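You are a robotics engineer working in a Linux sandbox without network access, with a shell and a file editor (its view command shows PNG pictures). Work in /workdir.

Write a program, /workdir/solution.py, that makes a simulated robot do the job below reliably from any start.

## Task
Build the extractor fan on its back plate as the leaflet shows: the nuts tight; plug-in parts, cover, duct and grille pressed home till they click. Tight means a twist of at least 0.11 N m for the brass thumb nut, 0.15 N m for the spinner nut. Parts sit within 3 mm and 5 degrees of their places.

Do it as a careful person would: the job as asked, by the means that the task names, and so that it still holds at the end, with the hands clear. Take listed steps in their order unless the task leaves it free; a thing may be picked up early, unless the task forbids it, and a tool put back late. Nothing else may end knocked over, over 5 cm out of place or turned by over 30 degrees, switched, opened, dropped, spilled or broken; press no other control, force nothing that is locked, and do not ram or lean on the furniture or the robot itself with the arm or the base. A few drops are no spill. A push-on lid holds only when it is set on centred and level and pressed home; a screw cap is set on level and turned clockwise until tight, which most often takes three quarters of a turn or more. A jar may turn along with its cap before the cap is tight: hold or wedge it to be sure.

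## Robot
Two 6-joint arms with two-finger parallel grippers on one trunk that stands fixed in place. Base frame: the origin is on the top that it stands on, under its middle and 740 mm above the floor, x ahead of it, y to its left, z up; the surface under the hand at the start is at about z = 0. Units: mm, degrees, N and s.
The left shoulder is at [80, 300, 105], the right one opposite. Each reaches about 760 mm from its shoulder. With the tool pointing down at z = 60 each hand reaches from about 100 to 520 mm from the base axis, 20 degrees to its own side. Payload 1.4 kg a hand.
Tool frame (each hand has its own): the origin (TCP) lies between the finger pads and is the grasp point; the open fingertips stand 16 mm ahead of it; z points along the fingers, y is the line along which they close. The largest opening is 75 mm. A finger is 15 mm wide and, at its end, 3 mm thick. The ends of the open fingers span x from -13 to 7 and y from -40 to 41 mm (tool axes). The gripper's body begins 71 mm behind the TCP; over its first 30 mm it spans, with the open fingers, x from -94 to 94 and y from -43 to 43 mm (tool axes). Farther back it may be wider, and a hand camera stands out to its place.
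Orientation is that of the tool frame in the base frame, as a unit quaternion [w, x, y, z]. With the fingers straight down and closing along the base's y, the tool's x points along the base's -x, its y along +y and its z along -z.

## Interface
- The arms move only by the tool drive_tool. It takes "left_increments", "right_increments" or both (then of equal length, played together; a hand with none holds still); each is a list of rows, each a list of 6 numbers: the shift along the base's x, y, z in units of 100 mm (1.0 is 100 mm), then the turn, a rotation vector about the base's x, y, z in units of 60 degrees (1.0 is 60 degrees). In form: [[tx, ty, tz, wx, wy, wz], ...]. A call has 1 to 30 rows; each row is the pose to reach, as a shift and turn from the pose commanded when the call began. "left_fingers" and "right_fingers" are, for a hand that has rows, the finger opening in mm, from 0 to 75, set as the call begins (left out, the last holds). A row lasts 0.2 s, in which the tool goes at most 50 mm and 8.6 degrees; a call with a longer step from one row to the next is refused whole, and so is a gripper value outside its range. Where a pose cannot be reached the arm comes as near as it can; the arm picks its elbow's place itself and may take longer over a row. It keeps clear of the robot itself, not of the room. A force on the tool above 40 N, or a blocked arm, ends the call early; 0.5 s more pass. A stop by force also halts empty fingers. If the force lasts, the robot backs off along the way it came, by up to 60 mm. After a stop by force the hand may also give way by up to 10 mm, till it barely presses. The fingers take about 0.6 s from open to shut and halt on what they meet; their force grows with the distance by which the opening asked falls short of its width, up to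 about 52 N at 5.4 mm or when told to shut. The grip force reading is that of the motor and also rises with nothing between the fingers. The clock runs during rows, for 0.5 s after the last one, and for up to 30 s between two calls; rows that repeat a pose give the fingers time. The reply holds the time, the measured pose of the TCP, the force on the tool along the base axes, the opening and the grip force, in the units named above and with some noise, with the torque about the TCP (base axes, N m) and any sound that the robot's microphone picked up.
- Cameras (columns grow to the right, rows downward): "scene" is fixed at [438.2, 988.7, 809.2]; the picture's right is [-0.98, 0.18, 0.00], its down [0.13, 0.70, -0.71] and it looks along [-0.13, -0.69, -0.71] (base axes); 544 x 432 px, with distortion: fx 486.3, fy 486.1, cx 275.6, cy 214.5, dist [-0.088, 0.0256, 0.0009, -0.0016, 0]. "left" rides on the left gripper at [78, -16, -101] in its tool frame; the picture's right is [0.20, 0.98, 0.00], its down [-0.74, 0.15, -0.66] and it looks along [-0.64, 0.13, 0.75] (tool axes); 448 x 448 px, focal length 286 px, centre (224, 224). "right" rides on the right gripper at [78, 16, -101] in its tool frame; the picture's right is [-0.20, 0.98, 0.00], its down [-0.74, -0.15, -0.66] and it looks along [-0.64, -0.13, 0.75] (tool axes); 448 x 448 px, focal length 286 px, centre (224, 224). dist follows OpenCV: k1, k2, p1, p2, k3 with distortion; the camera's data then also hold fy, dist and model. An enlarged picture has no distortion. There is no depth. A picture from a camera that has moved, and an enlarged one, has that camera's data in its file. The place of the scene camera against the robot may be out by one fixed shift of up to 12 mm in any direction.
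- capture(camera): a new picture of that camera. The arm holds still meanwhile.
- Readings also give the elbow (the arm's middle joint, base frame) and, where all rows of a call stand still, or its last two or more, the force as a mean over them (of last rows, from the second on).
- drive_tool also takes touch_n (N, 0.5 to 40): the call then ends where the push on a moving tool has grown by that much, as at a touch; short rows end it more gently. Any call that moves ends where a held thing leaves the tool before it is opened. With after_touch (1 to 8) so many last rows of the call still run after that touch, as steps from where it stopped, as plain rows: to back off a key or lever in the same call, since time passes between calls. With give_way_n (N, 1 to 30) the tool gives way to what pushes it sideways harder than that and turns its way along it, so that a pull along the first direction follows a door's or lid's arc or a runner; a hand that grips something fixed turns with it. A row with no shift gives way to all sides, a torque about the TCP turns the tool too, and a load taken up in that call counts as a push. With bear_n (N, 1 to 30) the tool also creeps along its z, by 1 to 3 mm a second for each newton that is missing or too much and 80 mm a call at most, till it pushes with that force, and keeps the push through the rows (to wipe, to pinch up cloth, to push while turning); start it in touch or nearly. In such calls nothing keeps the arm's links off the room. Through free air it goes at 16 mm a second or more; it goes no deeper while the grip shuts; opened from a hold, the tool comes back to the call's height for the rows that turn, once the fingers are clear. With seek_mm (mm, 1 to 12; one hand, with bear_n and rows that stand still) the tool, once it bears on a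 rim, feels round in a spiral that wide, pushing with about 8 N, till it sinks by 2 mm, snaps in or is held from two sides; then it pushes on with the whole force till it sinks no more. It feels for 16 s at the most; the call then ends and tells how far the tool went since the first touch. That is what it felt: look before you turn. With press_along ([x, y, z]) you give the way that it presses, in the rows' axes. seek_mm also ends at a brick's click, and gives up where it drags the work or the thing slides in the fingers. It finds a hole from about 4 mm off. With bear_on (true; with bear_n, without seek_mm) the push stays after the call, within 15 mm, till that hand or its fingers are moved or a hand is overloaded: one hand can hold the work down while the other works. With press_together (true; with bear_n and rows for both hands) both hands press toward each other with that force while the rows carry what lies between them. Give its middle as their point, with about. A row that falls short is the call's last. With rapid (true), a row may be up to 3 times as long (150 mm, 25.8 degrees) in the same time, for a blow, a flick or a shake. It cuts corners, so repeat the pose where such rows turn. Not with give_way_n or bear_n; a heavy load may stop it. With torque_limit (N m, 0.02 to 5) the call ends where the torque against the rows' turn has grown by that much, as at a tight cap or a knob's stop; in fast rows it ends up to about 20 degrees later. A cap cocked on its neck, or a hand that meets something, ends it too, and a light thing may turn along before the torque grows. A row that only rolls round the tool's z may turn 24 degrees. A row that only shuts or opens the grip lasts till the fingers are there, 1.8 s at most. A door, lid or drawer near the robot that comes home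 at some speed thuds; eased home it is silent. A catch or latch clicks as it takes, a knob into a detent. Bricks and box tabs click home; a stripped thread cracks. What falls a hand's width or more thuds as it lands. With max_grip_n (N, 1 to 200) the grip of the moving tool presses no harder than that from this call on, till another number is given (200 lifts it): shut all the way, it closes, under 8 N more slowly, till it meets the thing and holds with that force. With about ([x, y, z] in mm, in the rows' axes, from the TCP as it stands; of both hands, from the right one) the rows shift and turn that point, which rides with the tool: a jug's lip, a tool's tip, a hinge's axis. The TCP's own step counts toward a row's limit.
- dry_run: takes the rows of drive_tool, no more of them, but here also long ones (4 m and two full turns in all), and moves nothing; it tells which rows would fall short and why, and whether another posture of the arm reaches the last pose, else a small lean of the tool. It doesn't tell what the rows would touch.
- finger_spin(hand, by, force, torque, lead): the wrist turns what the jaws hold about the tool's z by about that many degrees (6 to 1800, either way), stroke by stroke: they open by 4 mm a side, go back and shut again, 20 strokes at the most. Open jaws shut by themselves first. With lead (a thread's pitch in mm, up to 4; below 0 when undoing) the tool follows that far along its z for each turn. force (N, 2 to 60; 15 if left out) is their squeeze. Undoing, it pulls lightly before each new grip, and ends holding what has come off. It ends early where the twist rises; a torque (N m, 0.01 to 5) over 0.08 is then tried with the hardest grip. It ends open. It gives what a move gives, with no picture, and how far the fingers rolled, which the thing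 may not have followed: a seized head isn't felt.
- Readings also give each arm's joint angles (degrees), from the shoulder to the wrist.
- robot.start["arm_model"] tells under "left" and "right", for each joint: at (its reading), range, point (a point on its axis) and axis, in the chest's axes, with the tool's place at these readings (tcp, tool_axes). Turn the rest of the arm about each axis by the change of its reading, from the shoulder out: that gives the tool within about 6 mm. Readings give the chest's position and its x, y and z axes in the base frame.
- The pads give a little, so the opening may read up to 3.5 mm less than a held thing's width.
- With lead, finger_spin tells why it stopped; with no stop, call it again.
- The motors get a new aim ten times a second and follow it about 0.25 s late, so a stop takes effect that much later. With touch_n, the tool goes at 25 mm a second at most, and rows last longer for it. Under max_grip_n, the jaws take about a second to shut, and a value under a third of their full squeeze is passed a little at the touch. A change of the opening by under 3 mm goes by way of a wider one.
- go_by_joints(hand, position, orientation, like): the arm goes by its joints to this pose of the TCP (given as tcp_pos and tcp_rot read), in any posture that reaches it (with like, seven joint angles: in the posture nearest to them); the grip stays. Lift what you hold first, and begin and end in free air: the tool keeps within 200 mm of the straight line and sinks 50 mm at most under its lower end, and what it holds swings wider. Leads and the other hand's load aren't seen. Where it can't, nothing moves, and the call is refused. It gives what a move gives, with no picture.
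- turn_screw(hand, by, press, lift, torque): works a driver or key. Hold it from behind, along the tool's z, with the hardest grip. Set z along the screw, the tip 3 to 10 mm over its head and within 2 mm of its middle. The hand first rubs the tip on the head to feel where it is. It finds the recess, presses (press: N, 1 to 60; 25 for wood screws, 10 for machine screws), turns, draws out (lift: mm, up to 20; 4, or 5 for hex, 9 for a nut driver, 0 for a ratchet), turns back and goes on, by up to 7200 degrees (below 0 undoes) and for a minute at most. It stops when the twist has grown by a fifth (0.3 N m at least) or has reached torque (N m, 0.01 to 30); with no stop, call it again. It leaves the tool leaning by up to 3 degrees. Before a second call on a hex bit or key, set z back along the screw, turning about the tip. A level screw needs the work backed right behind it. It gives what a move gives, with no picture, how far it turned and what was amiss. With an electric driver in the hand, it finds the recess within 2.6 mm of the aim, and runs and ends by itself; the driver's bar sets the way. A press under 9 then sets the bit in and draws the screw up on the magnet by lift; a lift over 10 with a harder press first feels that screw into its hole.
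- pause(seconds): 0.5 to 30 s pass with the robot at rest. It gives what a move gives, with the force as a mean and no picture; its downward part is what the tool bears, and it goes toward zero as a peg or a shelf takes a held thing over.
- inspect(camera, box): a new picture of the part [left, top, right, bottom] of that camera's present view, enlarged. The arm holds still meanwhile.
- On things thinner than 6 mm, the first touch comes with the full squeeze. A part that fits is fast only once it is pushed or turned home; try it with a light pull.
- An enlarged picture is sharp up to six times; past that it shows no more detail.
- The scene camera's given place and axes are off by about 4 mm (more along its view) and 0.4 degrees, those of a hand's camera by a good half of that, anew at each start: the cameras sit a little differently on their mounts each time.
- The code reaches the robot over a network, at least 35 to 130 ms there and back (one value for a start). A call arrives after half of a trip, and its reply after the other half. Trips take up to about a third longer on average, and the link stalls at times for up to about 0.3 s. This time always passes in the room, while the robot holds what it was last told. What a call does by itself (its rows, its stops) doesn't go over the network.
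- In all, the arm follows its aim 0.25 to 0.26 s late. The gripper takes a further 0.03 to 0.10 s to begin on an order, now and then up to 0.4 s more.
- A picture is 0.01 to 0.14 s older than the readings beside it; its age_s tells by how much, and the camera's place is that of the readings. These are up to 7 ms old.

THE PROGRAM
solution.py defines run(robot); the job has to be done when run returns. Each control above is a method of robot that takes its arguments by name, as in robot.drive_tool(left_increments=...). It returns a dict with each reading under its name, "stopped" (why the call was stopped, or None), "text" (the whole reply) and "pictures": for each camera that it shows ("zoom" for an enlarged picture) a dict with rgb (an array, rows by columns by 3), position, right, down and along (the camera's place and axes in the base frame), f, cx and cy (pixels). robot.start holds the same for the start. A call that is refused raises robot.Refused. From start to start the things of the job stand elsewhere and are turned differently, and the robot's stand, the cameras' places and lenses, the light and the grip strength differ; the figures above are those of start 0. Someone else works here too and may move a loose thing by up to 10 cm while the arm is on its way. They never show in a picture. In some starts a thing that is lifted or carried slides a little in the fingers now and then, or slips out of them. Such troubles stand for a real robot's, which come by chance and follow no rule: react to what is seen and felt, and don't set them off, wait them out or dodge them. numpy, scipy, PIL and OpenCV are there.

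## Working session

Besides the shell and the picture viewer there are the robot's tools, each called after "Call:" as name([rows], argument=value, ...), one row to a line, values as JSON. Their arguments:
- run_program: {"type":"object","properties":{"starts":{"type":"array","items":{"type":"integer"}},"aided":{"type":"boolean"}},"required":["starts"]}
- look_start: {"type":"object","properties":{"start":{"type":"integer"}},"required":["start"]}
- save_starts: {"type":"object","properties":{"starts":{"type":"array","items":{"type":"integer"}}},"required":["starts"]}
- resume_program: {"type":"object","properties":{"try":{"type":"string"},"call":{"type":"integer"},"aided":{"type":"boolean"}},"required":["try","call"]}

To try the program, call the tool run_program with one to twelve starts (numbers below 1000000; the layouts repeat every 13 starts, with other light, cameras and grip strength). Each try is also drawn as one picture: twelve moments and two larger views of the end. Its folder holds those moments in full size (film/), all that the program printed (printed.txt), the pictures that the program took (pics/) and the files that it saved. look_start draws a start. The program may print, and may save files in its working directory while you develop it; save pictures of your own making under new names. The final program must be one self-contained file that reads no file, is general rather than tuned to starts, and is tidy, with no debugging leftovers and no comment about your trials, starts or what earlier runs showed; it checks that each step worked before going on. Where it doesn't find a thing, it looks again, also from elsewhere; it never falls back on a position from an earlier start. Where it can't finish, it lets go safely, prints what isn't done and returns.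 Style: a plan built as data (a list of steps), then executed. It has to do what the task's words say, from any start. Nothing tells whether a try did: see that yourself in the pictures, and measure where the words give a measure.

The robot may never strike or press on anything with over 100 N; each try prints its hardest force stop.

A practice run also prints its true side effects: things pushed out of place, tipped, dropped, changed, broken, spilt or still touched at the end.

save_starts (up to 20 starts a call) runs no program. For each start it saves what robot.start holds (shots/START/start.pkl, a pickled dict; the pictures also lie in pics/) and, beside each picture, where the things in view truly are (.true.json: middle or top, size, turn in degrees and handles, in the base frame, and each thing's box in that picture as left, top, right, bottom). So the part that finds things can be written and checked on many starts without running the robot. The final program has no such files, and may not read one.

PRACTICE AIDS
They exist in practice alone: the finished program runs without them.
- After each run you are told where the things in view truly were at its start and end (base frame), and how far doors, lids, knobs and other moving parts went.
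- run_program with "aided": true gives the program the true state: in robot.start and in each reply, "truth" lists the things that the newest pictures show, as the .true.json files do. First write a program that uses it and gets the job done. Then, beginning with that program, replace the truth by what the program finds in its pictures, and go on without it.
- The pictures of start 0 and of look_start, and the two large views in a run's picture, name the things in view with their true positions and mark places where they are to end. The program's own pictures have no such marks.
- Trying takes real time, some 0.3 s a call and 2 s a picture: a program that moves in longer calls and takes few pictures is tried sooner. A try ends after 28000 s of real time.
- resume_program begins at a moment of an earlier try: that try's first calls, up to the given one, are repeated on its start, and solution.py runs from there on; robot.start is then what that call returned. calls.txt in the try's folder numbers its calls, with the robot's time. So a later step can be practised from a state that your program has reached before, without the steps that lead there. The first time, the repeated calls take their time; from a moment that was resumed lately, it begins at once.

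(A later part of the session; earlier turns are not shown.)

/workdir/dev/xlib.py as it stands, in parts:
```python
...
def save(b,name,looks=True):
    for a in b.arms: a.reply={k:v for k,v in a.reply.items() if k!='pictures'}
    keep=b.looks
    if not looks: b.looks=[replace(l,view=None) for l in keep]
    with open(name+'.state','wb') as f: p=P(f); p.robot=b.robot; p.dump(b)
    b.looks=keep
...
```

Call:
run_program(starts=[78,79,80,81,82,83,84,85,86,87,88,89], aided=false)

```text
start 78: the program ran to its end; ended at 1686 s after 938 calls; force stops 0; side effects: none; picture: runs/055_start78/film.png
truly, at the start (base frame, mm): motor grommet middle [252.0, 352.0, 5.0], turned 73.0 degrees; motor grommet middle [400.0, 339.0, 5.0], turned 39.0 degrees; motor grommet middle [610.0, 436.0, 5.0], turned 153.0 degrees; fan motor middle [245.0, 52.0, 39.0], turned 40.0 degrees; brass thumb nut middle [526.0, 67.0, 11.0], turned 112.0 degrees; brass thumb nut middle [150.0, 112.0, 11.0], turned 102.0 degrees; brass thumb nut middle [346.0, 296.0, 11.0], turned 115.0 degrees; spinner nut middle [192.0, -131.0, 10.0], turned 129.0 degrees; motor capacitor middle [82.0, 89.0, 16.0], turned 66.0 degrees; timer module middle [209.0, 194.0, 15.0], turned -62.0 degrees; damp sensor middle [187.0, -57.0, 13.0], turned 21.0 degrees; wiring cover middle [306.0, -297.0, 21.0], turned -86.0 degrees; fan duct middle [641.0, 231.0, 46.0], turned -76.0 degrees; fan grille middle [456.0, 463.0, 12.0], turned -57.0 degrees; fan leaflet middle [657.0, -66.0, 133.0], turned -135.0 degrees
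truly, at the end (base frame, mm): fan motor middle [414.0, 168.0, 59.0], turned 105.0 degrees; impeller middle [424.0, 170.0, 71.0], turned -17.0 degrees; brass thumb nut middle [382.0, 158.0, 42.0], turned -123.0 degrees; brass thumb nut middle [436.0, 212.0, 42.0], turned 109.0 degrees; spinner nut middle [425.0, 170.0, 96.0], turned 167.0 degrees; wiring cover middle [356.0, 102.0, 39.0], turned 45.0 degrees; fan duct middle [424.0, 170.0, 64.0], turned -111.0 degrees; fan grille middle [424.0, 170.0, 116.0], turned -96.0 degrees
Fitted: grommet
Fitted: grommet
Fitted: grommet
Fitted: motor
Fitted: thumb nut
Fitted: thumb nut
Fitted: thumb nut
Fitted: damp sensor
Trying again: the timer is not where it was.
Fitted: timer
Fitted: capacitor
Fitted: cover
Fitted: impeller
Fitted: spinner nut
Fitted: duct
Fitted: grille

start 79: the program ran to its end; ended at 1880 s after 1023 calls; force stops 0; side effects: none; picture: runs/055_start79/film.png
truly, at the start (base frame, mm): motor grommet middle [504.0, 351.0, 5.0], turned -62.0 degrees; motor grommet middle [194.0, 237.0, 5.0], turned -144.0 degrees; fan motor middle [295.0, 32.0, 39.0], turned 56.0 degrees; impeller middle [449.0, 61.0, 15.0], turned -153.0 degrees; brass thumb nut middle [140.0, 279.0, 11.0], turned 92.0 degrees; brass thumb nut middle [388.0, 434.0, 11.0], turned -151.0 degrees; spinner nut middle [160.0, 39.0, 10.0], turned -143.0 degrees; motor capacitor middle [485.0, -124.0, 16.0], turned 84.0 degrees; timer module middle [346.0, 135.0, 15.0], turned -75.0 degrees; damp sensor middle [158.0, -53.0, 13.0], turned 153.0 degrees; wiring cover middle [651.0, -29.0, 21.0], turned 16.0 degrees; fan duct middle [460.0, 530.0, 46.0], turned -90.0 degrees; fan grille middle [178.0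, 555.0, 12.0], turned 131.0 degrees; fan leaflet middle [718.0, 271.0, 133.0], turned -92.0 degrees
truly, at the end (base frame, mm): fan motor middle [375.0, 330.0, 59.0], turned 30.0 degrees; impeller middle [381.0, 320.0, 71.0], turned 148.0 degrees; brass thumb nut middle [358.0, 282.0, 42.0], turned 141.0 degrees; brass thumb nut middle [358.0, 358.0, 42.0], turned 51.0 degrees; spinner nut middle [381.0, 320.0, 96.0], turned -94.0 degrees; wiring cover middle [380.0, 224.0, 39.0], turned 90.0 degrees; fan duct middle [380.0, 320.0, 64.0], turned -73.0 degrees; fan grille middle [380.0, 320.0, 116.0], turned 60.0 degrees
Fitted: grommet
Fitted: grommet
Fitted: grommet
Fitted: motor
Fitted: thumb nut
Fitted: thumb nut
Fitted: thumb nut
Fitted: damp sensor
Fitted: timer
Fitted: capacitor
Trying again: the fingers have no good hold on the cover.
Fitted: cover
Fitted: impeller
Fitted: spinner nut
Fitted: duct
Fitted: grille

start 80: the program ran to its end; ended at 1768 s after 983 calls; force stops 0; side effects: none; picture: runs/055_start80/film.png
truly, at the start (base frame, mm): motor grommet middle [535.0, 90.0, 5.0], turned 42.0 degrees; motor grommet middle [684.0, 339.0, 5.0], turned -63.0 degrees; motor grommet middle [256.0, 236.0, 5.0], turned 84.0 degrees; fan motor middle [132.0, 204.0, 39.0], turned -45.0 degrees; impeller middle [301.0, -105.0, 15.0], turned -54.0 degrees; brass thumb nut middle [268.0, 6.0, 11.0], turned 104.0 degrees; brass thumb nut middle [462.0, 256.0, 11.0], turned -103.0 degrees; brass thumb nut middle [235.0, -15.0, 11.0], turned 99.0 degrees; spinner nut middle [252.0, 176.0, 10.0], turned 94.0 degrees; motor capacitor middle [76.0, 16.0, 16.0], turned -148.0 degrees; timer module middle [131.0, -64.0, 15.0],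 turned -139.0 degrees; damp sensor middle [159.0, -118.0, 13.0], turned -116.0 degrees; wiring cover middle [273.0, -254.0, 21.0], turned 24.0 degrees; fan duct middle [602.0, 219.0, 46.0], turned -132.0 degrees; fan grille middle [327.0, 446.0, 12.0], turned -84.0 degrees; fan leaflet middle [597.0, -116.0, 133.0], turned -131.0 degrees
truly, at the end (base frame, mm): motor grommet middle [401.0, 177.0, 23.0], turned -39.0 degrees; fan motor middle [392.0, 145.0, 59.0], turned -16.0 degrees; impeller middle [389.0, 135.0, 71.0], turned 103.0 degrees; brass thumb nut middle [346.0, 123.0, 42.0], turned -123.0 degrees; brass thumb nut middle [400.0, 177.0, 42.0], turned 109.0 degrees; spinner nut middle [389.0, 135.0, 96.0], turned 85.0 degrees; wiring cover middle [321.0, 66.0, 39.0], turned -135.0 degrees; fan duct middle [389.0, 134.0, 64.0], turned -163.0 degrees; fan grille middle [389.0, 134.0, 116.0], turned -138.0 degrees; fan leaflet middle [597.0, -116.0, 133.0], turned -131.0 degrees
Fitted: grommet
Fitted: grommet
Fitted: grommet
Trying again: the left arm has no clear way.
Fitted: motor
Fitted: thumb nut
Fitted: thumb nut
Fitted: thumb nut
Fitted: damp sensor
Fitted: timer
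Fitted: capacitor
Fitted: cover
Trying again: the impeller is not where it was.
Fitted: impeller
Fitted: spinner nut
Fitted: duct
Fitted: grille

start 81: the program ran to its end; ended at 1766 s after 973 calls; force stops 0; side effects: none; picture: runs/055_start81/film.png
truly, at the start (base frame, mm): motor grommet middle [234.0, 251.0, 5.0], turned 10.0 degrees; motor grommet middle [102.0, 124.0, 5.0], turned -98.0 degrees; motor grommet middle [332.0, 276.0, 5.0], turned 122.0 degrees; fan motor middle [206.0, 86.0, 39.0], turned -119.0 degrees; brass thumb nut middle [314.0, 237.0, 11.0], turned -44.0 degrees; brass thumb nut middle [487.0, 191.0, 11.0], turned 138.0 degrees; brass thumb nut middle [590.0, -5.0, 11.0], turned 2.0 degrees; spinner nut middle [499.0, -54.0, 10.0], turned -75.0 degrees; motor capacitor middle [13.0, -109.0, 16.0], turned 167.0 degrees; damp sensor middle [123.0, -81.0, 13.0], turned 7.0 degrees; wiring cover middle [312.0, -72.0, 21.0], turned 69.0 degrees; fan duct middle [639.0, 209.0, 46.0], turned -50.0 degrees; fan grille middle [510.0, 377.0, 12.0], turned 91.0 degrees; fan leaflet middle [587.0, -204.0, 133.0], turned -131.0 degrees
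truly, at the end (base frame, mm): fan motor middle [428.0, 110.0, 59.0], turned -15.0 degrees; impeller middle [424.0, 100.0, 71.0], turned -16.0 degrees; brass thumb nut middle [436.0, 141.0, 42.0], turned 62.0 degrees; spinner nut middle [425.0, 100.0, 96.0], turned -13.0 degrees; wiring cover middle [356.0, 31.0, 39.0], turned 45.0 degrees; fan duct middle [424.0, 99.0, 64.0], turned -80.0 degrees; fan grille middle [424.0, 99.0, 116.0], turned 46.0 degrees; fan leaflet middle [587.0, -204.0, 133.0], turned -131.0 degrees
Fitted: grommet
Fitted: grommet
Fitted: grommet
Fitted: motor
Fitted: thumb nut
Fitted: thumb nut
Fitted: thumb nut
Fitted: damp sensor
Fitted: timer
Fitted: capacitor
Fitted: cover
Fitted: impeller
Fitted: spinner nut
Fitted: duct
Fitted: grille

start 82: the program ran to its end; ended at 1846 s after 1022 calls; force stops 0; side effects: none; picture: runs/055_start82/film.png
truly, at the start (base frame, mm): motor grommet middle [271.0, 340.0, 5.0], turned 106.0 degrees; motor grommet middle [439.0, 341.0, 5.0], turned 10.0 degrees; motor grommet middle [379.0, 416.0, 5.0], turned 18.0 degrees; fan motor middle [120.0, -8.0, 39.0], turned 154.0 degrees; impeller middle [459.0, -1.0, 15.0], turned 180.0 degrees; brass thumb nut middle [278.0, -38.0, 11.0], turned 77.0 degrees; brass thumb nut middle [280.0, -176.0, 11.0], turned 101.0 degrees; brass thumb nut middle [101.0, 134.0, 11.0], turned -10.0 degrees; spinner nut middle [345.0, -160.0, 10.0], turned 105.0 degrees; motor capacitor middle [280.0, 68.0, 16.0], turned 81.0 degrees; timer module middle [517.0, 86.0, 15.0], turned -21.0 degrees; damp sensor middle [633.0, -142.0, 13.0], turned -95.0 degrees; wiring cover middle [452.0, -134.0, 21.0], turned -93.0 degrees; fan duct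 middle [488.0, 490.0, 46.0], turned -9.0 degrees; fan grille middle [219.0, 571.0, 12.0], turned 62.0 degrees; fan leaflet middle [711.0, 186.0, 133.0], turned -89.0 degrees
truly, at the end (base frame, mm): fan motor middle [392.0, 221.0, 59.0], turned -90.0 degrees; impeller middle [380.0, 220.0, 71.0], turned -165.0 degrees; brass thumb nut middle [358.0, 182.0, 42.0], turned 166.0 degrees; brass thumb nut middle [358.0, 258.0, 42.0], turned -40.0 degrees; spinner nut middle [380.0, 221.0, 96.0], turned -150.0 degrees; wiring cover middle [380.0, 124.0, 39.0], turned 90.0 degrees; fan duct middle [380.0, 220.0, 64.0], turned -6.0 degrees; fan grille middle [380.0, 220.0, 116.0], turned -15.0 degrees
Fitted: grommet
Fitted: grommet
Fitted: grommet
Fitted: motor
Fitted: thumb nut
Fitted: thumb nut
Fitted: thumb nut
Fitted: damp sensor
Fitted: timer
Fitted: capacitor
Fitted: cover
Fitted: impeller
Trying again: the spinner nut is not where it was.
Fitted: spinner nut
Fitted: duct
Fitted: grille

start 83: the program ran to its end; ended at 1835 s after 966 calls; force stops 0; side effects: none; picture: runs/055_start83/film.png
truly, at the start (base frame, mm): motor grommet middle [189.0, 42.0, 5.0], turned 41.0 degrees; motor grommet middle [207.0, 285.0, 5.0], turned 48.0 degrees; motor grommet middle [240.0, 136.0, 5.0], turned -29.0 degrees; fan motor middle [310.0, -127.0, 39.0], turned 47.0 degrees; impeller middle [468.0, -141.0, 15.0], turned -76.0 degrees; brass thumb nut middle [122.0, -52.0, 11.0], turned 3.0 degrees; brass thumb nut middle [536.0, 159.0, 11.0], turned -56.0 degrees; brass thumb nut middle [177.0, -49.0, 11.0], turned -22.0 degrees; spinner nut middle [104.0, 73.0, 10.0], turned 154.0 degrees; timer module middle [253.0, -6.0, 15.0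], turned 46.0 degrees; damp sensor middle [479.0, -294.0, 13.0], turned -10.0 degrees; wiring cover middle [653.0, -79.0, 21.0], turned 99.0 degrees; fan duct middle [467.0, 339.0, 46.0], turned 44.0 degrees; fan grille middle [258.0, 439.0, 12.0], turned 7.0 degrees; fan leaflet middle [714.0, 187.0, 133.0], turned -88.0 degrees
truly, at the end (base frame, mm): fan motor middle [374.0, 130.0, 59.0], turned 29.0 degrees; impeller middle [379.0, 120.0, 71.0], turned 88.0 degrees; brass thumb nut middle [358.0, 158.0, 42.0], turned 13.0 degrees; brass thumb nut middle [358.0, 82.0, 42.0], turned -83.0 degrees; spinner nut middle [380.0, 120.0, 96.0], turned -173.0 degrees; wiring cover middle [380.0, 24.0, 39.0], turned -90.0 degrees; fan duct middle [380.0, 120.0, 64.0], turned 14.0 degrees; fan grille middle [380.0, 120.0, 116.0], turned -57.0 degrees
Fitted: grommet
Trying again: the grommet is not where it was.
Fitted: grommet
Fitted: grommet
Fitted: motor
Fitted: thumb nut
Fitted: thumb nut
Fitted: thumb nut
Trying again: the damp sensor needs another grip.
Fitted: damp sensor
Fitted: timer
Fitted: capacitor
Fitted: cover
Fitted: impeller
Fitted: spinner nut
Fitted: duct
Fitted: grille

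start 84: the program ran to its end; ended at 1862 s after 1063 calls; force stops 0; side effects: none; picture: runs/055_start84/film.png
truly, at the start (base frame, mm): motor grommet middle [278.0, 73.0, 5.0], turned -43.0 degrees; motor grommet middle [458.0, 551.0, 5.0], turned 62.0 degrees; motor grommet middle [321.0, 37.0, 5.0], turned -57.0 degrees; fan motor middle [374.0, -87.0, 39.0], turned 68.0 degrees; impeller middle [510.0, 14.0, 15.0], turned 166.0 degrees; brass thumb nut middle [244.0, 250.0, 11.0], turned 15.0 degrees; brass thumb nut middle [222.0, 107.0, 11.0], turned -133.0 degrees; brass thumb nut middle [540.0, 296.0, 11.0], turned 124.0 degrees; spinner nut middle [229.0, 188.0, 10.0], turned 5.0 degrees; motor capacitor middle [267.0, -203.0, 16.0], turned 115.0 degrees; timer module middle [504.0, 171.0, 15.0], turned -81.0 degrees; damp sensor middle [233.0, -16.0, 13.0], turned 116.0 degrees; wiring cover middle [534.0, -175.0, 21.0], turned 17.0 degrees; fan duct middle [501.0, 422.0, 46.0], turned -130.0 degrees; fan grille middle [303.0, 425.0, 12.0], turned 76.0 degrees
truly, at the end (base frame, mm): fan motor middle [374.0, 230.0, 59.0], turned 30.0 degrees; impeller middle [379.0, 220.0, 71.0], turned -59.0 degrees; spinner nut middle [380.0, 221.0, 96.0], turned -33.0 degrees; wiring cover middle [380.0, 124.0, 39.0], turned 90.0 degrees; fan duct middle [380.0, 220.0, 64.0], turned -124.0 degrees; fan grille middle [380.0, 220.0, 116.0], turned 37.0 degrees
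Trying again: the grommet has slipped in the fingers, or out of them.
Fitted: grommet
Fitted: grommet
Trying again: the grommet cannot be made out in the fingers.
Fitted: grommet
Fitted: motor
Fitted: thumb nut
Fitted: thumb nut
Fitted: thumb nut
Fitted: damp sensor
Fitted: timer
Fitted: capacitor
Fitted: cover
Trying again: the fingers have no good hold on the impeller.
Fitted: impeller
Fitted: spinner nut
Fitted: duct
Fitted: grille

start 85: the program ran to its end; ended at 2149 s after 1212 calls; force stops 0; side effects: none; picture: runs/055_start85/film.png
truly, at the start (base frame, mm): motor grommet middle [391.0, 259.0, 5.0], turned 9.0 degrees; motor grommet middle [259.0, 128.0, 5.0], turned 92.0 degrees; motor grommet middle [251.0, 230.0, 5.0], turned -171.0 degrees; fan motor middle [499.0, -43.0, 39.0], turned 46.0 degrees; impeller middle [346.0, -138.0, 15.0], turned 52.0 degrees; brass thumb nut middle [111.0, -29.0, 11.0], turned -100.0 degrees; brass thumb nut middle [305.0, 258.0, 11.0], turned 157.0 degrees; brass thumb nut middle [189.0, 132.0, 11.0], turned 165.0 degrees; spinner nut middle [217.0, 2.0, 10.0], turned 110.0 degrees; motor capacitor middle [149.0, -117.0, 16.0], turned -101.0 degrees; timer module middle [16.0, -136.0, 15.0], turned 108.0 degrees; damp sensor middle [312.0, -309.0, 13.0], turned 175.0 degrees; wiring cover middle [240.0, -68.0, 21.0], turned 133.0 degrees; fan duct middle [665.0, 217.0, 46.0], turned 163.0 degrees; fan grille middle [545.0, 432.0, 12.0], turned 158.0 degrees; fan leaflet middle [628.0, -166.0, 133.0], turned -139.0 degrees
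truly, at the end (base frame, mm): fan motor middle [432.0, 92.0, 59.0], turned -135.0 degrees; impeller middle [424.0, 100.0, 71.0], turned 104.0 degrees; brass thumb nut middle [436.0, 141.0, 42.0], turned 116.0 degrees; spinner nut middle [425.0, 100.0, 96.0], turned 134.0 degrees; wiring cover middle [356.0, 31.0, 39.0], turned -135.0 degrees; fan duct middle [424.0, 99.0, 64.0], turned 88.0 degrees; fan grille middle [424.0, 99.0, 116.0], turned 117.0 degrees; fan leaflet middle [628.0, -166.0, 133.0], turned -139.0 degrees
Fitted: grommet
Fitted: grommet
Fitted: grommet
Trying again: the motor is not where it was.
Trying again: the left hand cannot take the motor.
Fitted: motor
Fitted: thumb nut
Fitted: thumb nut
Fitted: thumb nut
Fitted: damp sensor
Fitted: timer
Fitted: capacitor
Fitted: cover
Fitted: impeller
Fitted: spinner nut
Trying again: the duct needs another grip.
Fitted: duct
Fitted: grille

start 86: the program ran to its end; ended at 1870 s after 1021 calls; force stops 0; side effects: none; picture: runs/055_start86/film.png
truly, at the start (base frame, mm): motor grommet middle [153.0, 194.0, 5.0], turned 126.0 degrees; motor grommet middle [213.0, 164.0, 5.0], turned 26.0 degrees; motor grommet middle [318.0, 400.0, 5.0], turned 150.0 degrees; fan motor middle [386.0, -148.0, 39.0], turned 1.0 degrees; impeller middle [366.0, -18.0, 15.0], turned -2.0 degrees; brass thumb nut middle [299.0, -148.0, 11.0], turned -28.0 degrees; brass thumb nut middle [548.0, 194.0, 11.0], turned 50.0 degrees; brass thumb nut middle [479.0, -62.0, 11.0], turned -153.0 degrees; spinner nut middle [249.0, 247.0, 10.0], turned 176.0 degrees; motor capacitor middle [243.0, -172.0, 16.0], turned -47.0 degrees; timer module middle [648.0, -128.0, 15.0], turned -117.0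 degrees; damp sensor middle [527.0, 121.0, 13.0], turned 84.0 degrees; wiring cover middle [451.0, -288.0, 21.0], turned -69.0 degrees; fan duct middle [461.0, 449.0, 46.0], turned 15.0 degrees; fan grille middle [178.0, 479.0, 12.0], turned -81.0 degrees; fan leaflet middle [711.0, 171.0, 133.0], turned -92.0 degrees
truly, at the end (base frame, mm): fan motor middle [375.0, 230.0, 59.0], turned 30.0 degrees; impeller middle [380.0, 221.0, 71.0], turned 164.0 degrees; brass thumb nut middle [358.0, 258.0, 42.0], turned 6.0 degrees; brass thumb nut middle [358.0, 182.0, 42.0], turned -82.0 degrees; spinner nut middle [380.0, 221.0, 96.0], turned 142.0 degrees; wiring cover middle [380.0, 124.0, 39.0], turned 90.0 degrees; fan duct middle [380.0, 220.0, 64.0], turned -6.0 degrees; fan grille middle [380.0, 220.0, 116.0], turned -157.0 degrees
Trying again: the grommet is not where it was.
Fitted: grommet
Fitted: grommet
Fitted: grommet
Trying again: the fingers do not get to the motor.
Fitted: motor
Fitted: thumb nut
Fitted: thumb nut
Fitted: thumb nut
Fitted: damp sensor
Fitted: timer
Fitted: capacitor
Fitted: cover
Fitted: impeller
Fitted: spinner nut
Fitted: duct
Fitted: grille

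start 87: the program ran to its end; ended at 1655 s after 860 calls; force stops 0; side effects: none; picture: runs/055_start87/film.png
truly, at the start (base frame, mm): motor grommet middle [422.0, 301.0, 5.0], turned 180.0 degrees; motor grommet middle [533.0, 183.0, 5.0], turned 163.0 degrees; motor grommet middle [173.0, -4.0, 5.0], turned -51.0 degrees; fan motor middle [347.0, 349.0, 39.0], turned 109.0 degrees; impeller middle [363.0, -139.0, 15.0], turned 71.0 degrees; brass thumb nut middle [397.0, 250.0, 11.0], turned 116.0 degrees; brass thumb nut middle [217.0, -10.0, 11.0], turned -74.0 degrees; spinner nut middle [292.0, 231.0, 10.0], turned 161.0 degrees; motor capacitor middle [110.0, 120.0, 16.0], turned 104.0 degrees; timer module middle [290.0, -18.0, 15.0], turned -90.0 degrees; damp sensor middle [220.0, 163.0, 13.0], turned 15.0 degrees; wiring cover middle [140.0, -120.0, 21.0], turned -67.0 degrees; fan duct middle [712.0, 193.0, 46.0], turned -47.0 degrees; fan grille middle [492.0, 429.0, 12.0], turned -28.0 degrees; fan leaflet middle [620.0, -186.0, 133.0], turned -137.0 degrees
truly, at the end (base frame, mm): fan motor middle [427.0, 110.0, 59.0], turned -16.0 degrees; impeller middle [424.0, 99.0, 71.0], turned 103.0 degrees; brass thumb nut middle [436.0, 141.0, 42.0], turned -50.0 degrees; spinner nut middle [424.0, 99.0, 96.0], turned 131.0 degrees; wiring cover middle [356.0, 31.0, 39.0], turned -135.0 degrees; fan duct middle [424.0, 99.0, 64.0], turned -31.0 degrees; fan grille middle [424.0, 99.0, 116.0], turned -80.0 degrees; fan leaflet middle [620.0, -186.0, 133.0], turned -137.0 degrees
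Fitted: grommet
Fitted: grommet
Fitted: grommet
Fitted: motor
Fitted: thumb nut
Fitted: thumb nut
Fitted: thumb nut
Fitted: damp sensor
Fitted: timer
Fitted: capacitor
Fitted: cover
Fitted: impeller
Fitted: spinner nut
Fitted: duct
Fitted: grille

start 88: the program ran to its end; ended at 1926 s after 1068 calls; force stops 0; side effects: none; picture: runs/055_start88/film.png
truly, at the start (base frame, mm): motor grommet middle [195.0, 209.0, 5.0], turned 104.0 degrees; motor grommet middle [644.0, 101.0, 5.0], turned 135.0 degrees; motor grommet middle [389.0, 253.0, 5.0], turned 117.0 degrees; fan motor middle [197.0, 17.0, 39.0], turned 14.0 degrees; impeller middle [462.0, -73.0, 15.0], turned -52.0 degrees; brass thumb nut middle [616.0, 53.0, 11.0], turned 9.0 degrees; brass thumb nut middle [512.0, 4.0, 11.0], turned -32.0 degrees; brass thumb nut middle [344.0, 275.0, 11.0], turned 140.0 degrees; spinner nut middle [327.0, 0.0, 10.0], turned -94.0 degrees; motor capacitor middle [306.0, 150.0, 16.0], turned -42.0 degrees; timer module middle [371.0, -121.0, 15.0], turned -123.0 degrees; damp sensor middle [297.0, -114.0, 13.0], turned 77.0 degrees; wiring cover middle [238.0, -232.0, 21.0], turned 73.0 degrees; fan duct middle [684.0, 253.0, 46.0], turned 136.0 degrees; fan grille middle [544.0, 370.0, 12.0], turned 108.0 degrees; fan leaflet middle [685.0, -112.0, 133.0], turned -138.0 degrees
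truly, at the end (base frame, mm): fan motor middle [449.0, 132.0, 59.0], turned 105.0 degrees; impeller middle [460.0, 135.0, 71.0], turned 35.0 degrees; brass thumb nut middle [471.0, 177.0, 42.0], turned -55.0 degrees; brass thumb nut middle [491.0, 103.0, 42.0], turned 103.0 degrees; spinner nut middle [460.0, 135.0, 96.0], turned -83.0 degrees; wiring cover middle [392.0, 66.0, 39.0], turned -135.0 degrees; fan duct middle [460.0, 134.0, 64.0], turned 65.0 degrees; fan grille middle [460.0, 134.0, 116.0], turned 76.0 degrees
Trying again: the grommet is not where it was.
Fitted: grommet
Fitted: grommet
Trying again: the grommet needs another grip.
Fitted: grommet
Fitted: motor
Fitted: thumb nut
Fitted: thumb nut
Fitted: thumb nut
Fitted: damp sensor
Fitted: timer
Fitted: capacitor
Fitted: cover
Fitted: impeller
Fitted: spinner nut
Fitted: duct
Fitted: grille

start 89: the program ran to its end; ended at 1637 s after 879 calls; force stops 0; side effects: none; picture: runs/055_start89/film.png
truly, at the start (base frame, mm): motor grommet middle [137.0, 248.0, 5.0], turned -113.0 degrees; motor grommet middle [266.0, 40.0, 5.0], turned 42.0 degrees; motor grommet middle [260.0, 199.0, 5.0], turned -137.0 degrees; fan motor middle [542.0, 137.0, 39.0], turned 3.0 degrees; impeller middle [368.0, -105.0, 15.0], turned -117.0 degrees; brass thumb nut middle [206.0, 66.0, 11.0], turned 152.0 degrees; brass thumb nut middle [149.0, 211.0, 11.0], turned 172.0 degrees; brass thumb nut middle [206.0, 209.0, 11.0], turned -104.0 degrees; spinner nut middle [308.0, -288.0, 10.0], turned -77.0 degrees; motor capacitor middle [246.0, -92.0, 16.0], turned -148.0 degrees; timer module middle [199.0, -46.0, 15.0], turned 30.0 degrees; damp sensor middle [120.0, 9.0, 13.0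], turned -72.0 degrees; wiring cover middle [521.0, -200.0, 21.0], turned -64.0 degrees; fan duct middle [430.0, 442.0, 46.0], turned 101.0 degrees; fan grille middle [189.0, 542.0, 12.0], turned 53.0 degrees; fan leaflet middle [716.0, 203.0, 133.0], turned -90.0 degrees
truly, at the end (base frame, mm): fan motor middle [374.0, 230.0, 59.0], turned 30.0 degrees; impeller middle [380.0, 220.0, 71.0], turned -151.0 degrees; brass thumb nut middle [358.0, 258.0, 42.0], turned -110.0 degrees; spinner nut middle [380.0, 220.0, 96.0], turned 44.0 degrees; wiring cover middle [380.0, 124.0, 39.0], turned 90.0 degrees; fan duct middle [380.0, 220.0, 64.0], turned 74.0 degrees; fan grille middle [380.0, 220.0, 116.0], turned -14.0 degrees
Fitted: grommet
Fitted: grommet
Fitted: grommet
Fitted: motor
Fitted: thumb nut
Fitted: thumb nut
Fitted: thumb nut
Fitted: damp sensor
Fitted: timer
Fitted: capacitor
Fitted: cover
Fitted: impeller
Fitted: spinner nut
Fitted: duct
Fitted: grille
```

View /workdir/runs/055_start85/film.png

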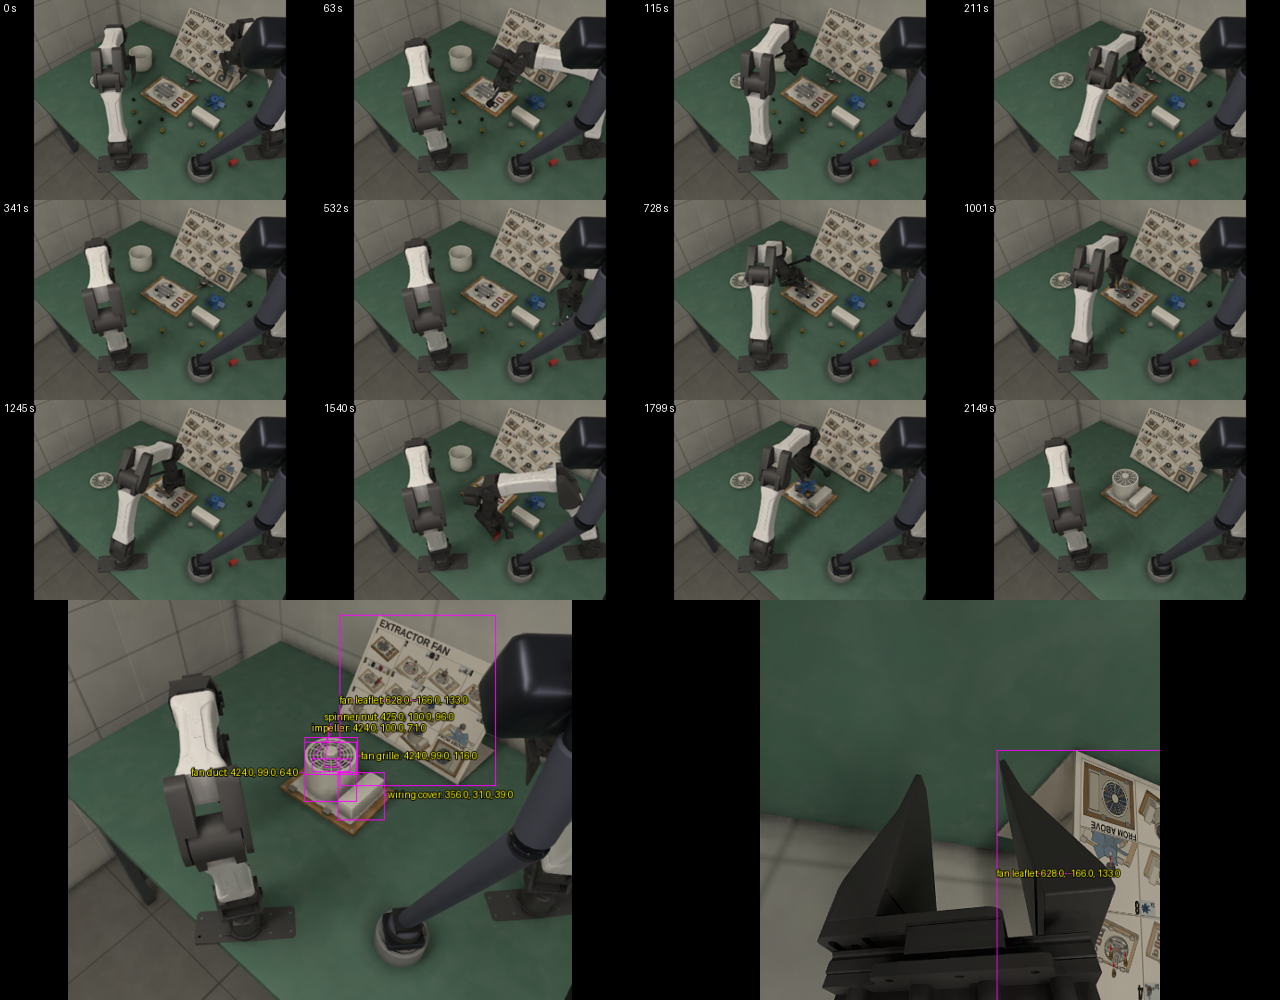

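```bash
cd /workdir; ls runs/055_start85 runs/055_start85/film; ls runs/055_start85/pics | wc -l; ls runs/055_start85/pics | tail -4; sed -n '500,510p' runs/055_start85/calls.txt | cut -c1-300; tail -3 runs/055_start85/calls.txt | cut -c1-300; df -h /workdir | tail -1
```

```text
runs/055_start85:
calls.txt
film
film.png
pics
printed.txt
solution.py

runs/055_start85/film:
00_0s.png
01_63s.png
02_115s.png
03_211s.png
04_341s.png
05_532s.png
06_728s.png
07_1001s.png
08_1245s.png
09_1540s.png
10_1799s.png
11_2149s.png
482
998_left.json
998_left.png
999_zoom.json
999_zoom.png
500 733.5 s drive_tool
501 734.9 s drive_tool
502 736.0 s drive_tool
503 737.0 s drive_tool
504 739.3 s drive_tool
505 739.4 s capture
506 739.4 s inspect
507 740.8 s dry_run
508 740.9 s dry_run
509 747.5 s drive_tool
510 750.3 s drive_tool
1210 2145.5 s drive_tool
1211 2145.7 s dry_run
1212 2149.0 s drive_tool
/dev/vda        252G  4.8G   77G   6% /
```

```bash
cd /workdir && cat > dev/ends.py <<'EOF'
import sys,glob,json,numpy as np
from PIL import Image,ImageDraw
run=sys.argv[1]; ds=sorted(glob.glob(f'/workdir/runs/{run}_*'),key=lambda d:int(d.split('start')[1]))
W,H=400,318; S=Image.new('RGB',(4*W,3*H))
for k,d in enumerate(ds):
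    im=Image.open(sorted(glob.glob(d+'/film/*.png'))[-1]).convert('RGB').resize((W,H)); ImageDraw.Draw(im).text((4,4),d.split('_')[-1],fill=(255,255,0)); S.paste(im,(k%4*W,k//4*H))
S.save('/tmp/ends.png')
EOF
python dev/ends.py 055; cat runs/055_start85/pics/999_zoom.json | cut -c1-600; head -c 600 runs/055_start85/printed.txt
```

```text
{"position": [294.1, 94.3, 168.3], "right": [0.5816, 0.813, -0.0269], "down": [0.5896, -0.3985, 0.7025], "along": [0.5604, -0.4244, -0.7111], "f": 415.3, "cx": 181.8, "cy": 325.8, "age_s": 0.032}
Fitted: grommet
Fitted: grommet
Fitted: grommet
Trying again: the motor is not where it was.
Trying again: the left hand cannot take the motor.
Fitted: motor
Fitted: thumb nut
Fitted: thumb nut
Fitted: thumb nut
Fitted: damp sensor
Fitted: timer
Fitted: capacitor
Fitted: cover
Fitted: impeller
Fitted: spinner nut
Trying again: the duct needs another grip.
Fitted: duct
Fitted: grille
```

View /tmp/ends.png

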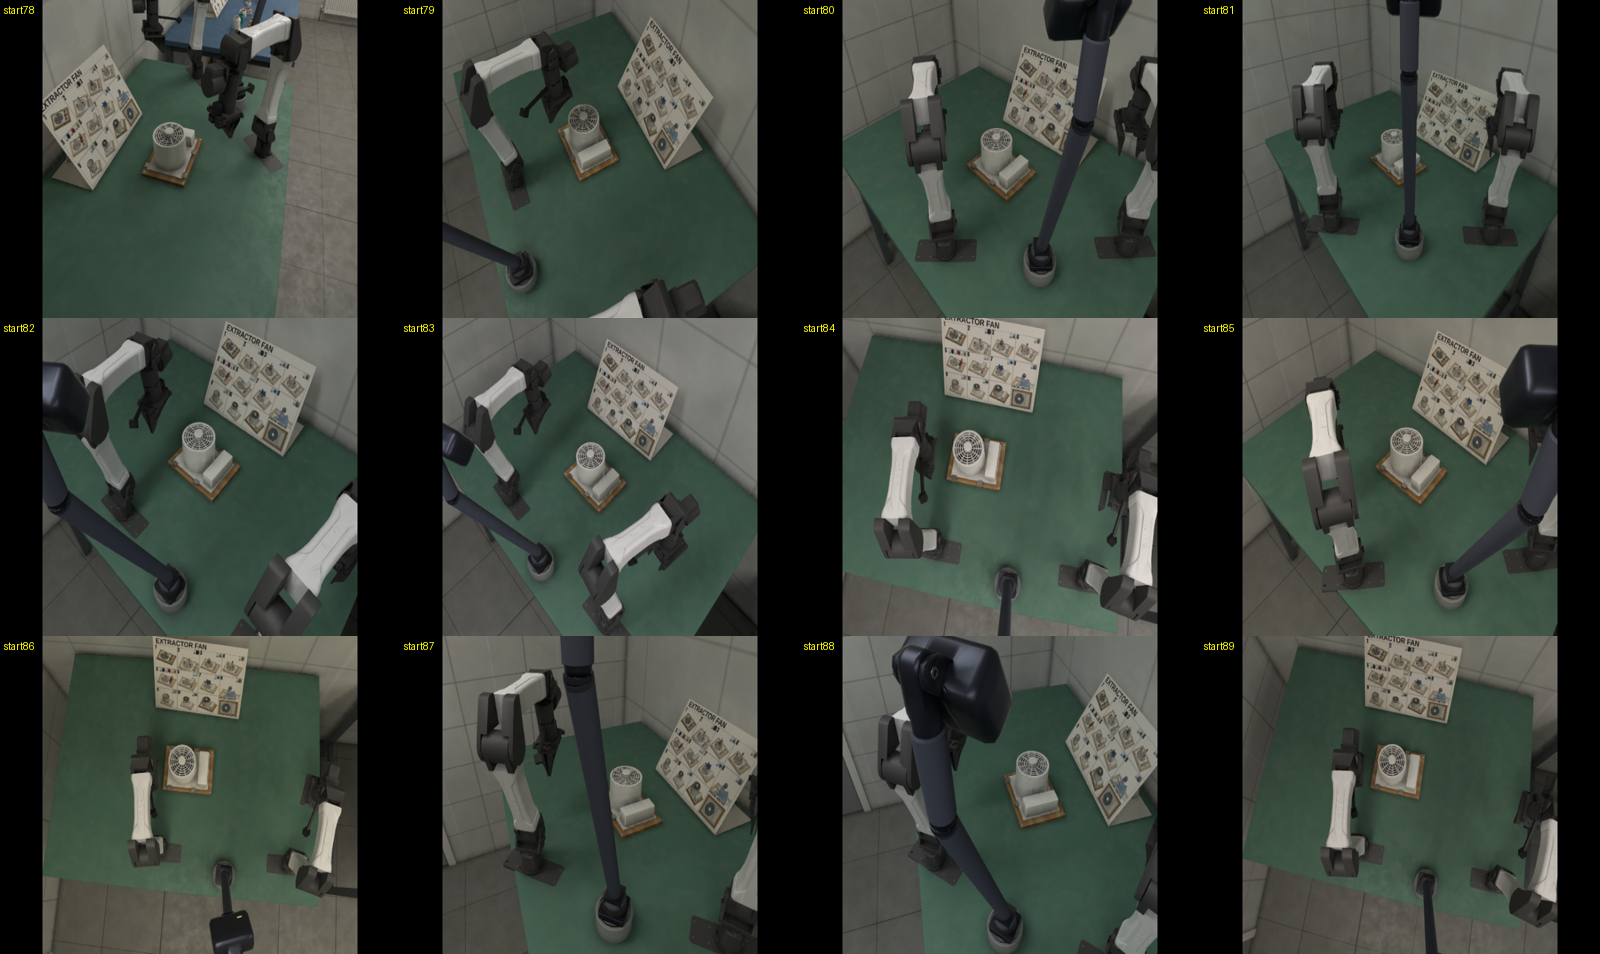

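```bash
cd /workdir && cat dev/chaos_runner.py | cut -c1-220; for f in runs/04[5-9]_*/log.txt runs/05[0-2]_*/log.txt; do grep -q CHAOS $f && continue; awk -v f=$(basename $(dirname $f)) '/ pick /{p=$0} /held w/{h=$1} /left the tool/{l=substr($0,1,75)} /TROUBLE.*slipped/{print f; print p, "| held at", h; print l; print substr($0,1,150); l=""}' $f; done | cut -c1-160; ls -d runs/04[5-9]_* runs/05[0-2]_* | wc -l
```

```text
import sys; sys.path.insert(0,'/workdir/dev')
import wrap as W
from xlib import *
P=list(W.PLAN); W.S.PLAN=[P[i] for i in (0,1,2,3,4,7,8,9,10,11,12,13,14)]
W.LIMIT['clock']=6000; W.LIMIT['tries']=6
done=set()
@W.hook(Fitter,'approach')
def _(old,b,step,seat):
    arm=b.left
    if step.name not in done:
        done.add(step.name)
        rng=np.random.default_rng(int(abs(b.plate[0,3])*1000)+len(done))
        goal=arm.chain.solve(shifted(b.plate@seat,Z*step.start)@inverse(arm.held.T),0.5)
        arm.anchor(); path=[arm.q]+b.way(arm,goal)
        pts=np.vstack([np.linspace(a,c,int(abs(a-c).max())+2) for a,c in zip(path,path[1:])])
        ok=[k for k,q in enumerate(pts) if PLATE.distance(carry(inverse(b.plate),carry(arm.chain.tool(q),arm.held.centre)*(1,1,0)))>25+step.kind.model.reach]
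        k=ok[rng.integers(len(ok))] if ok else 0
        rows=list(pts[:k+1][::-1][::4][::-1])
        if len(rows)>2: arm.follow(rows[:-1])
        arm.drive([arm.q]+list(pts[k:k+12:4]),min(75,arm.opening+25))
        arm.grip(0,6)
        W.log('DROPPED',step.name,W.r1(arm.tool[:3,3]),tru(arm,step.name.split()[-1]))
    return old(b,step,seat)
def run(robot):
    W.go(robot)
048_start40
  212   pick left grommet [194. 236.] tilt -8 skew 0 | held at 232

  243 TROUBLE Trouble('the grommet has slipped out of the fingers') ['install', 'approach', 'travel', 'check_move', 'check_hold']
048_start40
  538   pick left motor [305.  25.] tilt 0 skew 0 | held at 561

  573 TROUBLE Trouble('the motor has slipped out of the fingers') ['install', 'approach', 'travel', 'check_move', 'check_hold']
048_start40
  668   pick left thumb nut [374. 495.] tilt -15 skew 0 | held at 689

  697 TROUBLE Trouble('the thumb nut has slipped out of the fingers') ['install', 'approach', 'travel', 'check_move', 'check_hold']
048_start40
  929   pick left damp sensor [159. -56.] tilt 0 skew 0 | held at 959

  972 TROUBLE Trouble('the damp sensor has slipped out of the fingers') ['install', 'approach', 'travel', 'check_move', 'check_hold']
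048_start40
 1032   pick left timer [347. 135.] tilt 0 skew 0 | held at 1047

 1056 TROUBLE Trouble('the timer has slipped out of the fingers') ['install', 'approach', 'travel', 'check_move', 'check_hold']
048_start40
 1220   pick left capacitor [281.  20.] tilt 0 skew 0 | held at 1238

 1249 TROUBLE Trouble('the capacitor has slipped out of the fingers') ['install', 'approach', 'travel', 'check_move', 'check_hold']
048_start40
 1576   pick left cover [302.  39.] tilt 0 skew 0 | held at 1591

 1602 TROUBLE Trouble('the cover has slipped out of the fingers') ['install', 'approach', 'travel', 'check_move', 'check_hold']
048_start40
 1894   pick left impeller [471.  58.] tilt 0 skew 0 | held at 1915

 1930 TROUBLE Trouble('the impeller has slipped out of the fingers') ['install', 'approach', 'travel', 'check_move', 'check_hold']
048_start40
 2007   pick left spinner nut [159.  37.] tilt -15 skew 0 | held at 2035

 2046 TROUBLE Trouble('the spinner nut has slipped out of the fingers') ['install', 'approach', 'travel', 'check_move', 'check_hold']
048_start40
 2129   pick left duct [ 263. -142.] tilt -15 skew 0 | held at 2158

 2170 TROUBLE Trouble('the duct has slipped out of the fingers') ['install', 'approach', 'travel', 'check_move', 'check_hold']
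048_start40
 2406   pick left grille [178. 558.] tilt -8 skew 0 | held at 2424

 2436 TROUBLE Trouble('the grille has slipped out of the fingers') ['install', 'approach', 'travel', 'check_move', 'check_hold']
048_start41
  237   pick left grommet [257. 236.] tilt -8 skew 0 | held at 256

  266 TROUBLE Trouble('the grommet has slipped out of the fingers') ['install', 'approach', 'travel', 'check_move', 'check_hold']
048_start41
  482   pick left motor [125. 196.] tilt 0 skew 0 | held at 505

  516 TROUBLE Trouble('the motor has slipped out of the fingers') ['install', 'approach', 'travel', 'check_move', 'check_hold']
048_start41
  583   pick left thumb nut [462. 255.] tilt -15 skew 0 | held at 603

  614 TROUBLE Trouble('the thumb nut has slipped out of the fingers') ['install', 'approach', 'travel', 'check_move', 'check_hold']
048_start41
  837   pick left damp sensor [ 160. -117.] tilt 0 skew 0 | held at 860

  870 TROUBLE Trouble('the damp sensor has slipped out of the fingers') ['install', 'approach', 'travel', 'check_move', 'check_hold']
048_start41
  932   pick left timer [128. -63.] tilt 0 skew 0 | held at 960

  968 TROUBLE Trouble('the timer has slipped out of the fingers') ['install', 'approach', 'travel', 'check_move', 'check_hold']
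048_start41
 1061   pick left capacitor [75. 16.] tilt 15 skew 0 | held at 1081

 1097 TROUBLE Trouble('the capacitor has slipped out of the fingers') ['install', 'approach', 'travel', 'check_move', 'check_hold']
048_start41
 1373   pick left cover [159.  21.] tilt 0 skew 0 | held at 1395

 1404 TROUBLE Trouble('the cover has slipped out of the fingers') ['install', 'approach', 'travel', 'check_move', 'check_hold']
048_start41
 1456   pick left impeller [ 298. -107.] tilt -8 skew 0 | held at 1473

 1482 TROUBLE Trouble('the impeller has slipped out of the fingers') ['install', 'approach', 'travel', 'check_move', 'check_hold']
048_start41
 1544   pick left spinner nut [252. 175.] tilt -15 skew 0 | held at 1561

 1569 TROUBLE Trouble('the spinner nut has slipped out of the fingers') ['install', 'approach', 'travel', 'check_move', 'check_hold']
048_start41
 1800   pick left duct [602. 220.] tilt -24 skew 0 | held at 1828

 1835 TROUBLE Trouble('the duct has slipped out of the fingers') ['install', 'approach', 'travel', 'check_move', 'check_hold']
048_start41
 1901   pick left grille [327. 445.] tilt -15 skew 0 | held at 1918

 1928 TROUBLE Trouble('the grille has slipped out of the fingers') ['install', 'approach', 'travel', 'check_move', 'check_hold']
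048_start42
  182   pick left grommet [331. 275.] tilt -8 skew 0 | held at 204

  213 TROUBLE Trouble('the grommet has slipped out of the fingers') ['install', 'approach', 'travel', 'check_move', 'check_hold']
048_start45
  160   pick left grommet [321.  40.] tilt -8 skew 0 | held at 198

  210 TROUBLE Trouble('the grommet has slipped out of the fingers') ['install', 'approach', 'travel', 'check_move', 'check_hold']
048_start45
  368   pick left motor [385. -89.] tilt 8 skew 0 | held at 388

  399 TROUBLE Trouble('the motor has slipped out of the fingers') ['install', 'approach', 'travel', 'check_move', 'check_hold']
048_start45
  607   pick left thumb nut [243. 252.] tilt -15 skew 0 | held at 624

  635 TROUBLE Trouble('the thumb nut has slipped out of the fingers') ['install', 'approach', 'travel', 'check_move', 'check_hold']
048_start45
  857   pick left damp sensor [232. -13.] tilt 0 skew 0 | held at 881

  890 TROUBLE Trouble('the damp sensor has slipped out of the fingers') ['install', 'approach', 'travel', 'check_move', 'check_hold']
048_start45
 1046   pick left timer [504. 175.] tilt 0 skew 0 | held at 1063

 1071 TROUBLE Trouble('the timer has slipped out of the fingers') ['install', 'approach', 'travel', 'check_move', 'check_hold']
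048_start45
 1186   pick left capacitor [140.  59.] tilt 0 skew 0 | held at 1203

 1215 TROUBLE Trouble('the capacitor has slipped out of the fingers') ['install', 'approach', 'travel', 'check_move', 'check_hold']
048_start45
 1359   pick left cover [201. -38.] tilt 0 skew 0 | held at 1385

 1397 TROUBLE Trouble('the cover has slipped out of the fingers') ['install', 'approach', 'travel', 'check_move', 'check_hold']
048_start45
 1477   pick left impeller [508.  16.] tilt 8 skew 0 | held at 1497

 1515 TROUBLE Trouble('the impeller has slipped out of the fingers') ['install', 'approach', 'travel', 'check_move', 'check_hold']
048_start45
 1582   pick left spinner nut [228. 190.] tilt -15 skew 0 | held at 1607

 1616 TROUBLE Trouble('the spinner nut has slipped out of the fingers') ['install', 'approach', 'travel', 'check_move', 'check_hold']
048_start45
 1733   pick left duct [499. 425.] tilt -8 skew 0 | held at 1756

 1764 TROUBLE Trouble('the duct has slipped out of the fingers') ['install', 'approach', 'travel', 'check_move', 'check_hold']
048_start45
 1836   pick left grille [301. 428.] tilt -8 skew 0 | held at 1855

 1863 TROUBLE Trouble('the grille has slipped out of the fingers') ['install', 'approach', 'travel', 'check_move', 'check_hold']
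050_start53
 1003   pick left thumb nut [140. 279.] tilt 38 skew 0 | held at 795

 1020 TROUBLE Trouble('the thumb nut has slipped in the fingers, or out of them') ['install', 'fetch', 'bring_near', 'pick', 'slide', 'check_move', 'c
050_start54
  601   pick left motor [460. 359.] tilt 0 skew 0 | held at 628
  631       reply left w 0.0 [457.3 309.9 150.1] F [-4.8, 0.3, -3.4] | stop
  632 TROUBLE Trouble('the motor has slipped in the fingers, or out of them') ['install', 'approach', 'travel', 'check_move', 'check_hold']
051_start68
  909   pick left thumb nut [592.  -4.] tilt -38 skew 0 | held at 696
  932       reply left w 0.0 [570.    3.4  54.5] F [1.4, -0.7, 0.3] | stopp
  934 TROUBLE Trouble('the thumb nut has slipped in the fingers, or out of them') ['install', 'fetch', 'bring_near', 'pick', 'slide', 'check_move', 'c
051_start68
  958   pick right thumb nut [587.   1.] tilt -38 skew 0 up [0. 1. 0.] -> [0. 1. 0.] | held at 980
  993       reply right w 0.0 [168.8  55.   42.2] F [-0.6, 0.0, -0.1] | sto
  994 TROUBLE Trouble('the thumb nut has slipped in the fingers, or out of them') ['install', 'fetch', 'bring_near', 'put_down', 'travel', 'check_move
33
```

```bash
cd /workdir && awk '/STEP 12/{f=1} /STEP 13/{f=0} f' runs/051_start71/log.txt | grep stroke | tail -12 | cut -c1-200;  awk '/STEP 5/{f=1} /STEP 6/{f=0} f' runs/051_start71/log.txt | grep stroke | tail -8 | cut -c1-200
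```

```text
 1601     stroke {'max_grip_n': 21.923076923076923} z 108.3 q6 -115 w 25.0 g 19.2 Mz 0.1 [([381.0, 221.0, 100.0], 76.0, 0)]
 1617     stroke {'max_grip_n': 21.923076923076923} z 106.5 q6 -115 w 25.0 g 19.1 Mz 0.08 [([381.0, 221.0, 99.0], -148.0, 0)]
 1633     stroke {'max_grip_n': 21.923076923076923} z 106.4 q6 -115 w 24.9 g 18.9 Mz 0.08 [([381.0, 221.0, 98.0], -12.0, 0)]
 1649     stroke {'max_grip_n': 21.923076923076923} z 105.7 q6 -115 w 24.8 g 19.2 Mz 0.04 [([381.0, 221.0, 98.0], 123.0, 0)]
 1665     stroke {'max_grip_n': 21.923076923076923} z 105.3 q6 -115 w 24.7 g 19.3 Mz 0.05 [([381.0, 221.0, 97.0], -100.0, 0)]
 1681     stroke {'max_grip_n': 21.923076923076923} z 104.3 q6 -115 w 25.0 g 19.1 Mz 0.05 [([381.0, 221.0, 96.0], 36.0, 0)]
 1691     stroke {'max_grip_n': 21.923076923076923} z 105.6 q6 101 w 24.8 g 19.2 Mz 0.07 [([381.0, 221.0, 96.0], 25.0, 0)]
 1694     stroke {'max_grip_n': 200} z 105.6 q6 91 w 24.4 g 49.8 Mz 0.11 [([381.0, 221.0, 96.0], 15.0, 0)]
 1697     stroke {'max_grip_n': 200} z 105.6 q6 82 w 24.4 g 49.4 Mz 0.18 [([381.0, 221.0, 96.0], 7.0, 0)]
 1699     stroke {'max_grip_n': 200} z 105.6 q6 73 w 24.4 g 49.3 Mz 0.26 [([381.0, 221.0, 96.0], -2.0, 0)]
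 1701     stroke {'max_grip_n': 200} z 105.6 q6 70 w 24.4 g 49.4 Mz 0.37 [([381.0, 221.0, 96.0], -5.0, 0)]
 1703     stroke {'max_grip_n': 200} z 105.5 q6 67 w 24.4 g 49.2 Mz 0.44 [([381.0, 221.0, 96.0], -8.0, 0)]
  795     stroke {'max_grip_n': 24.58823529411765} z 60.8 q6 -112 w 15.1 g 25.1 Mz 0.1 [([358.0, 258.0, 44.0], 84.0, 0)]
  811     stroke {'max_grip_n': 24.58823529411765} z 59.8 q6 -112 w 15.3 g 24.5 Mz 0.07 [([358.0, 258.0, 43.0], -143.0, 0)]
  828     stroke {'max_grip_n': 24.58823529411765} z 59.4 q6 -112 w 15.4 g 24.4 Mz 0.12 [([358.0, 258.0, 43.0], -8.0, 0)]
  844     stroke {'max_grip_n': 24.58823529411765} z 58.7 q6 -113 w 15.3 g 24.8 Mz 0.01 [([358.0, 258.0, 42.0], 127.0, 0)]
  855     stroke {'max_grip_n': 24.58823529411765} z 59.3 q6 59 w 15.3 g 24.5 Mz 0.13 [([358.0, 258.0, 42.0], 73.0, 0)]
  858     stroke {'max_grip_n': 200} z 59.3 q6 50 w 14.8 g 50.8 Mz 0.15 [([358.0, 258.0, 42.0], 64.0, 0)]
  860     stroke {'max_grip_n': 200} z 59.4 q6 42 w 14.8 g 50.9 Mz 0.27 [([358.0, 258.0, 42.0], 56.0, 0)]
  862     stroke {'max_grip_n': 200} z 59.4 q6 39 w 14.8 g 51.1 Mz 0.36 [([358.0, 258.0, 42.0], 53.0, 0)]
```

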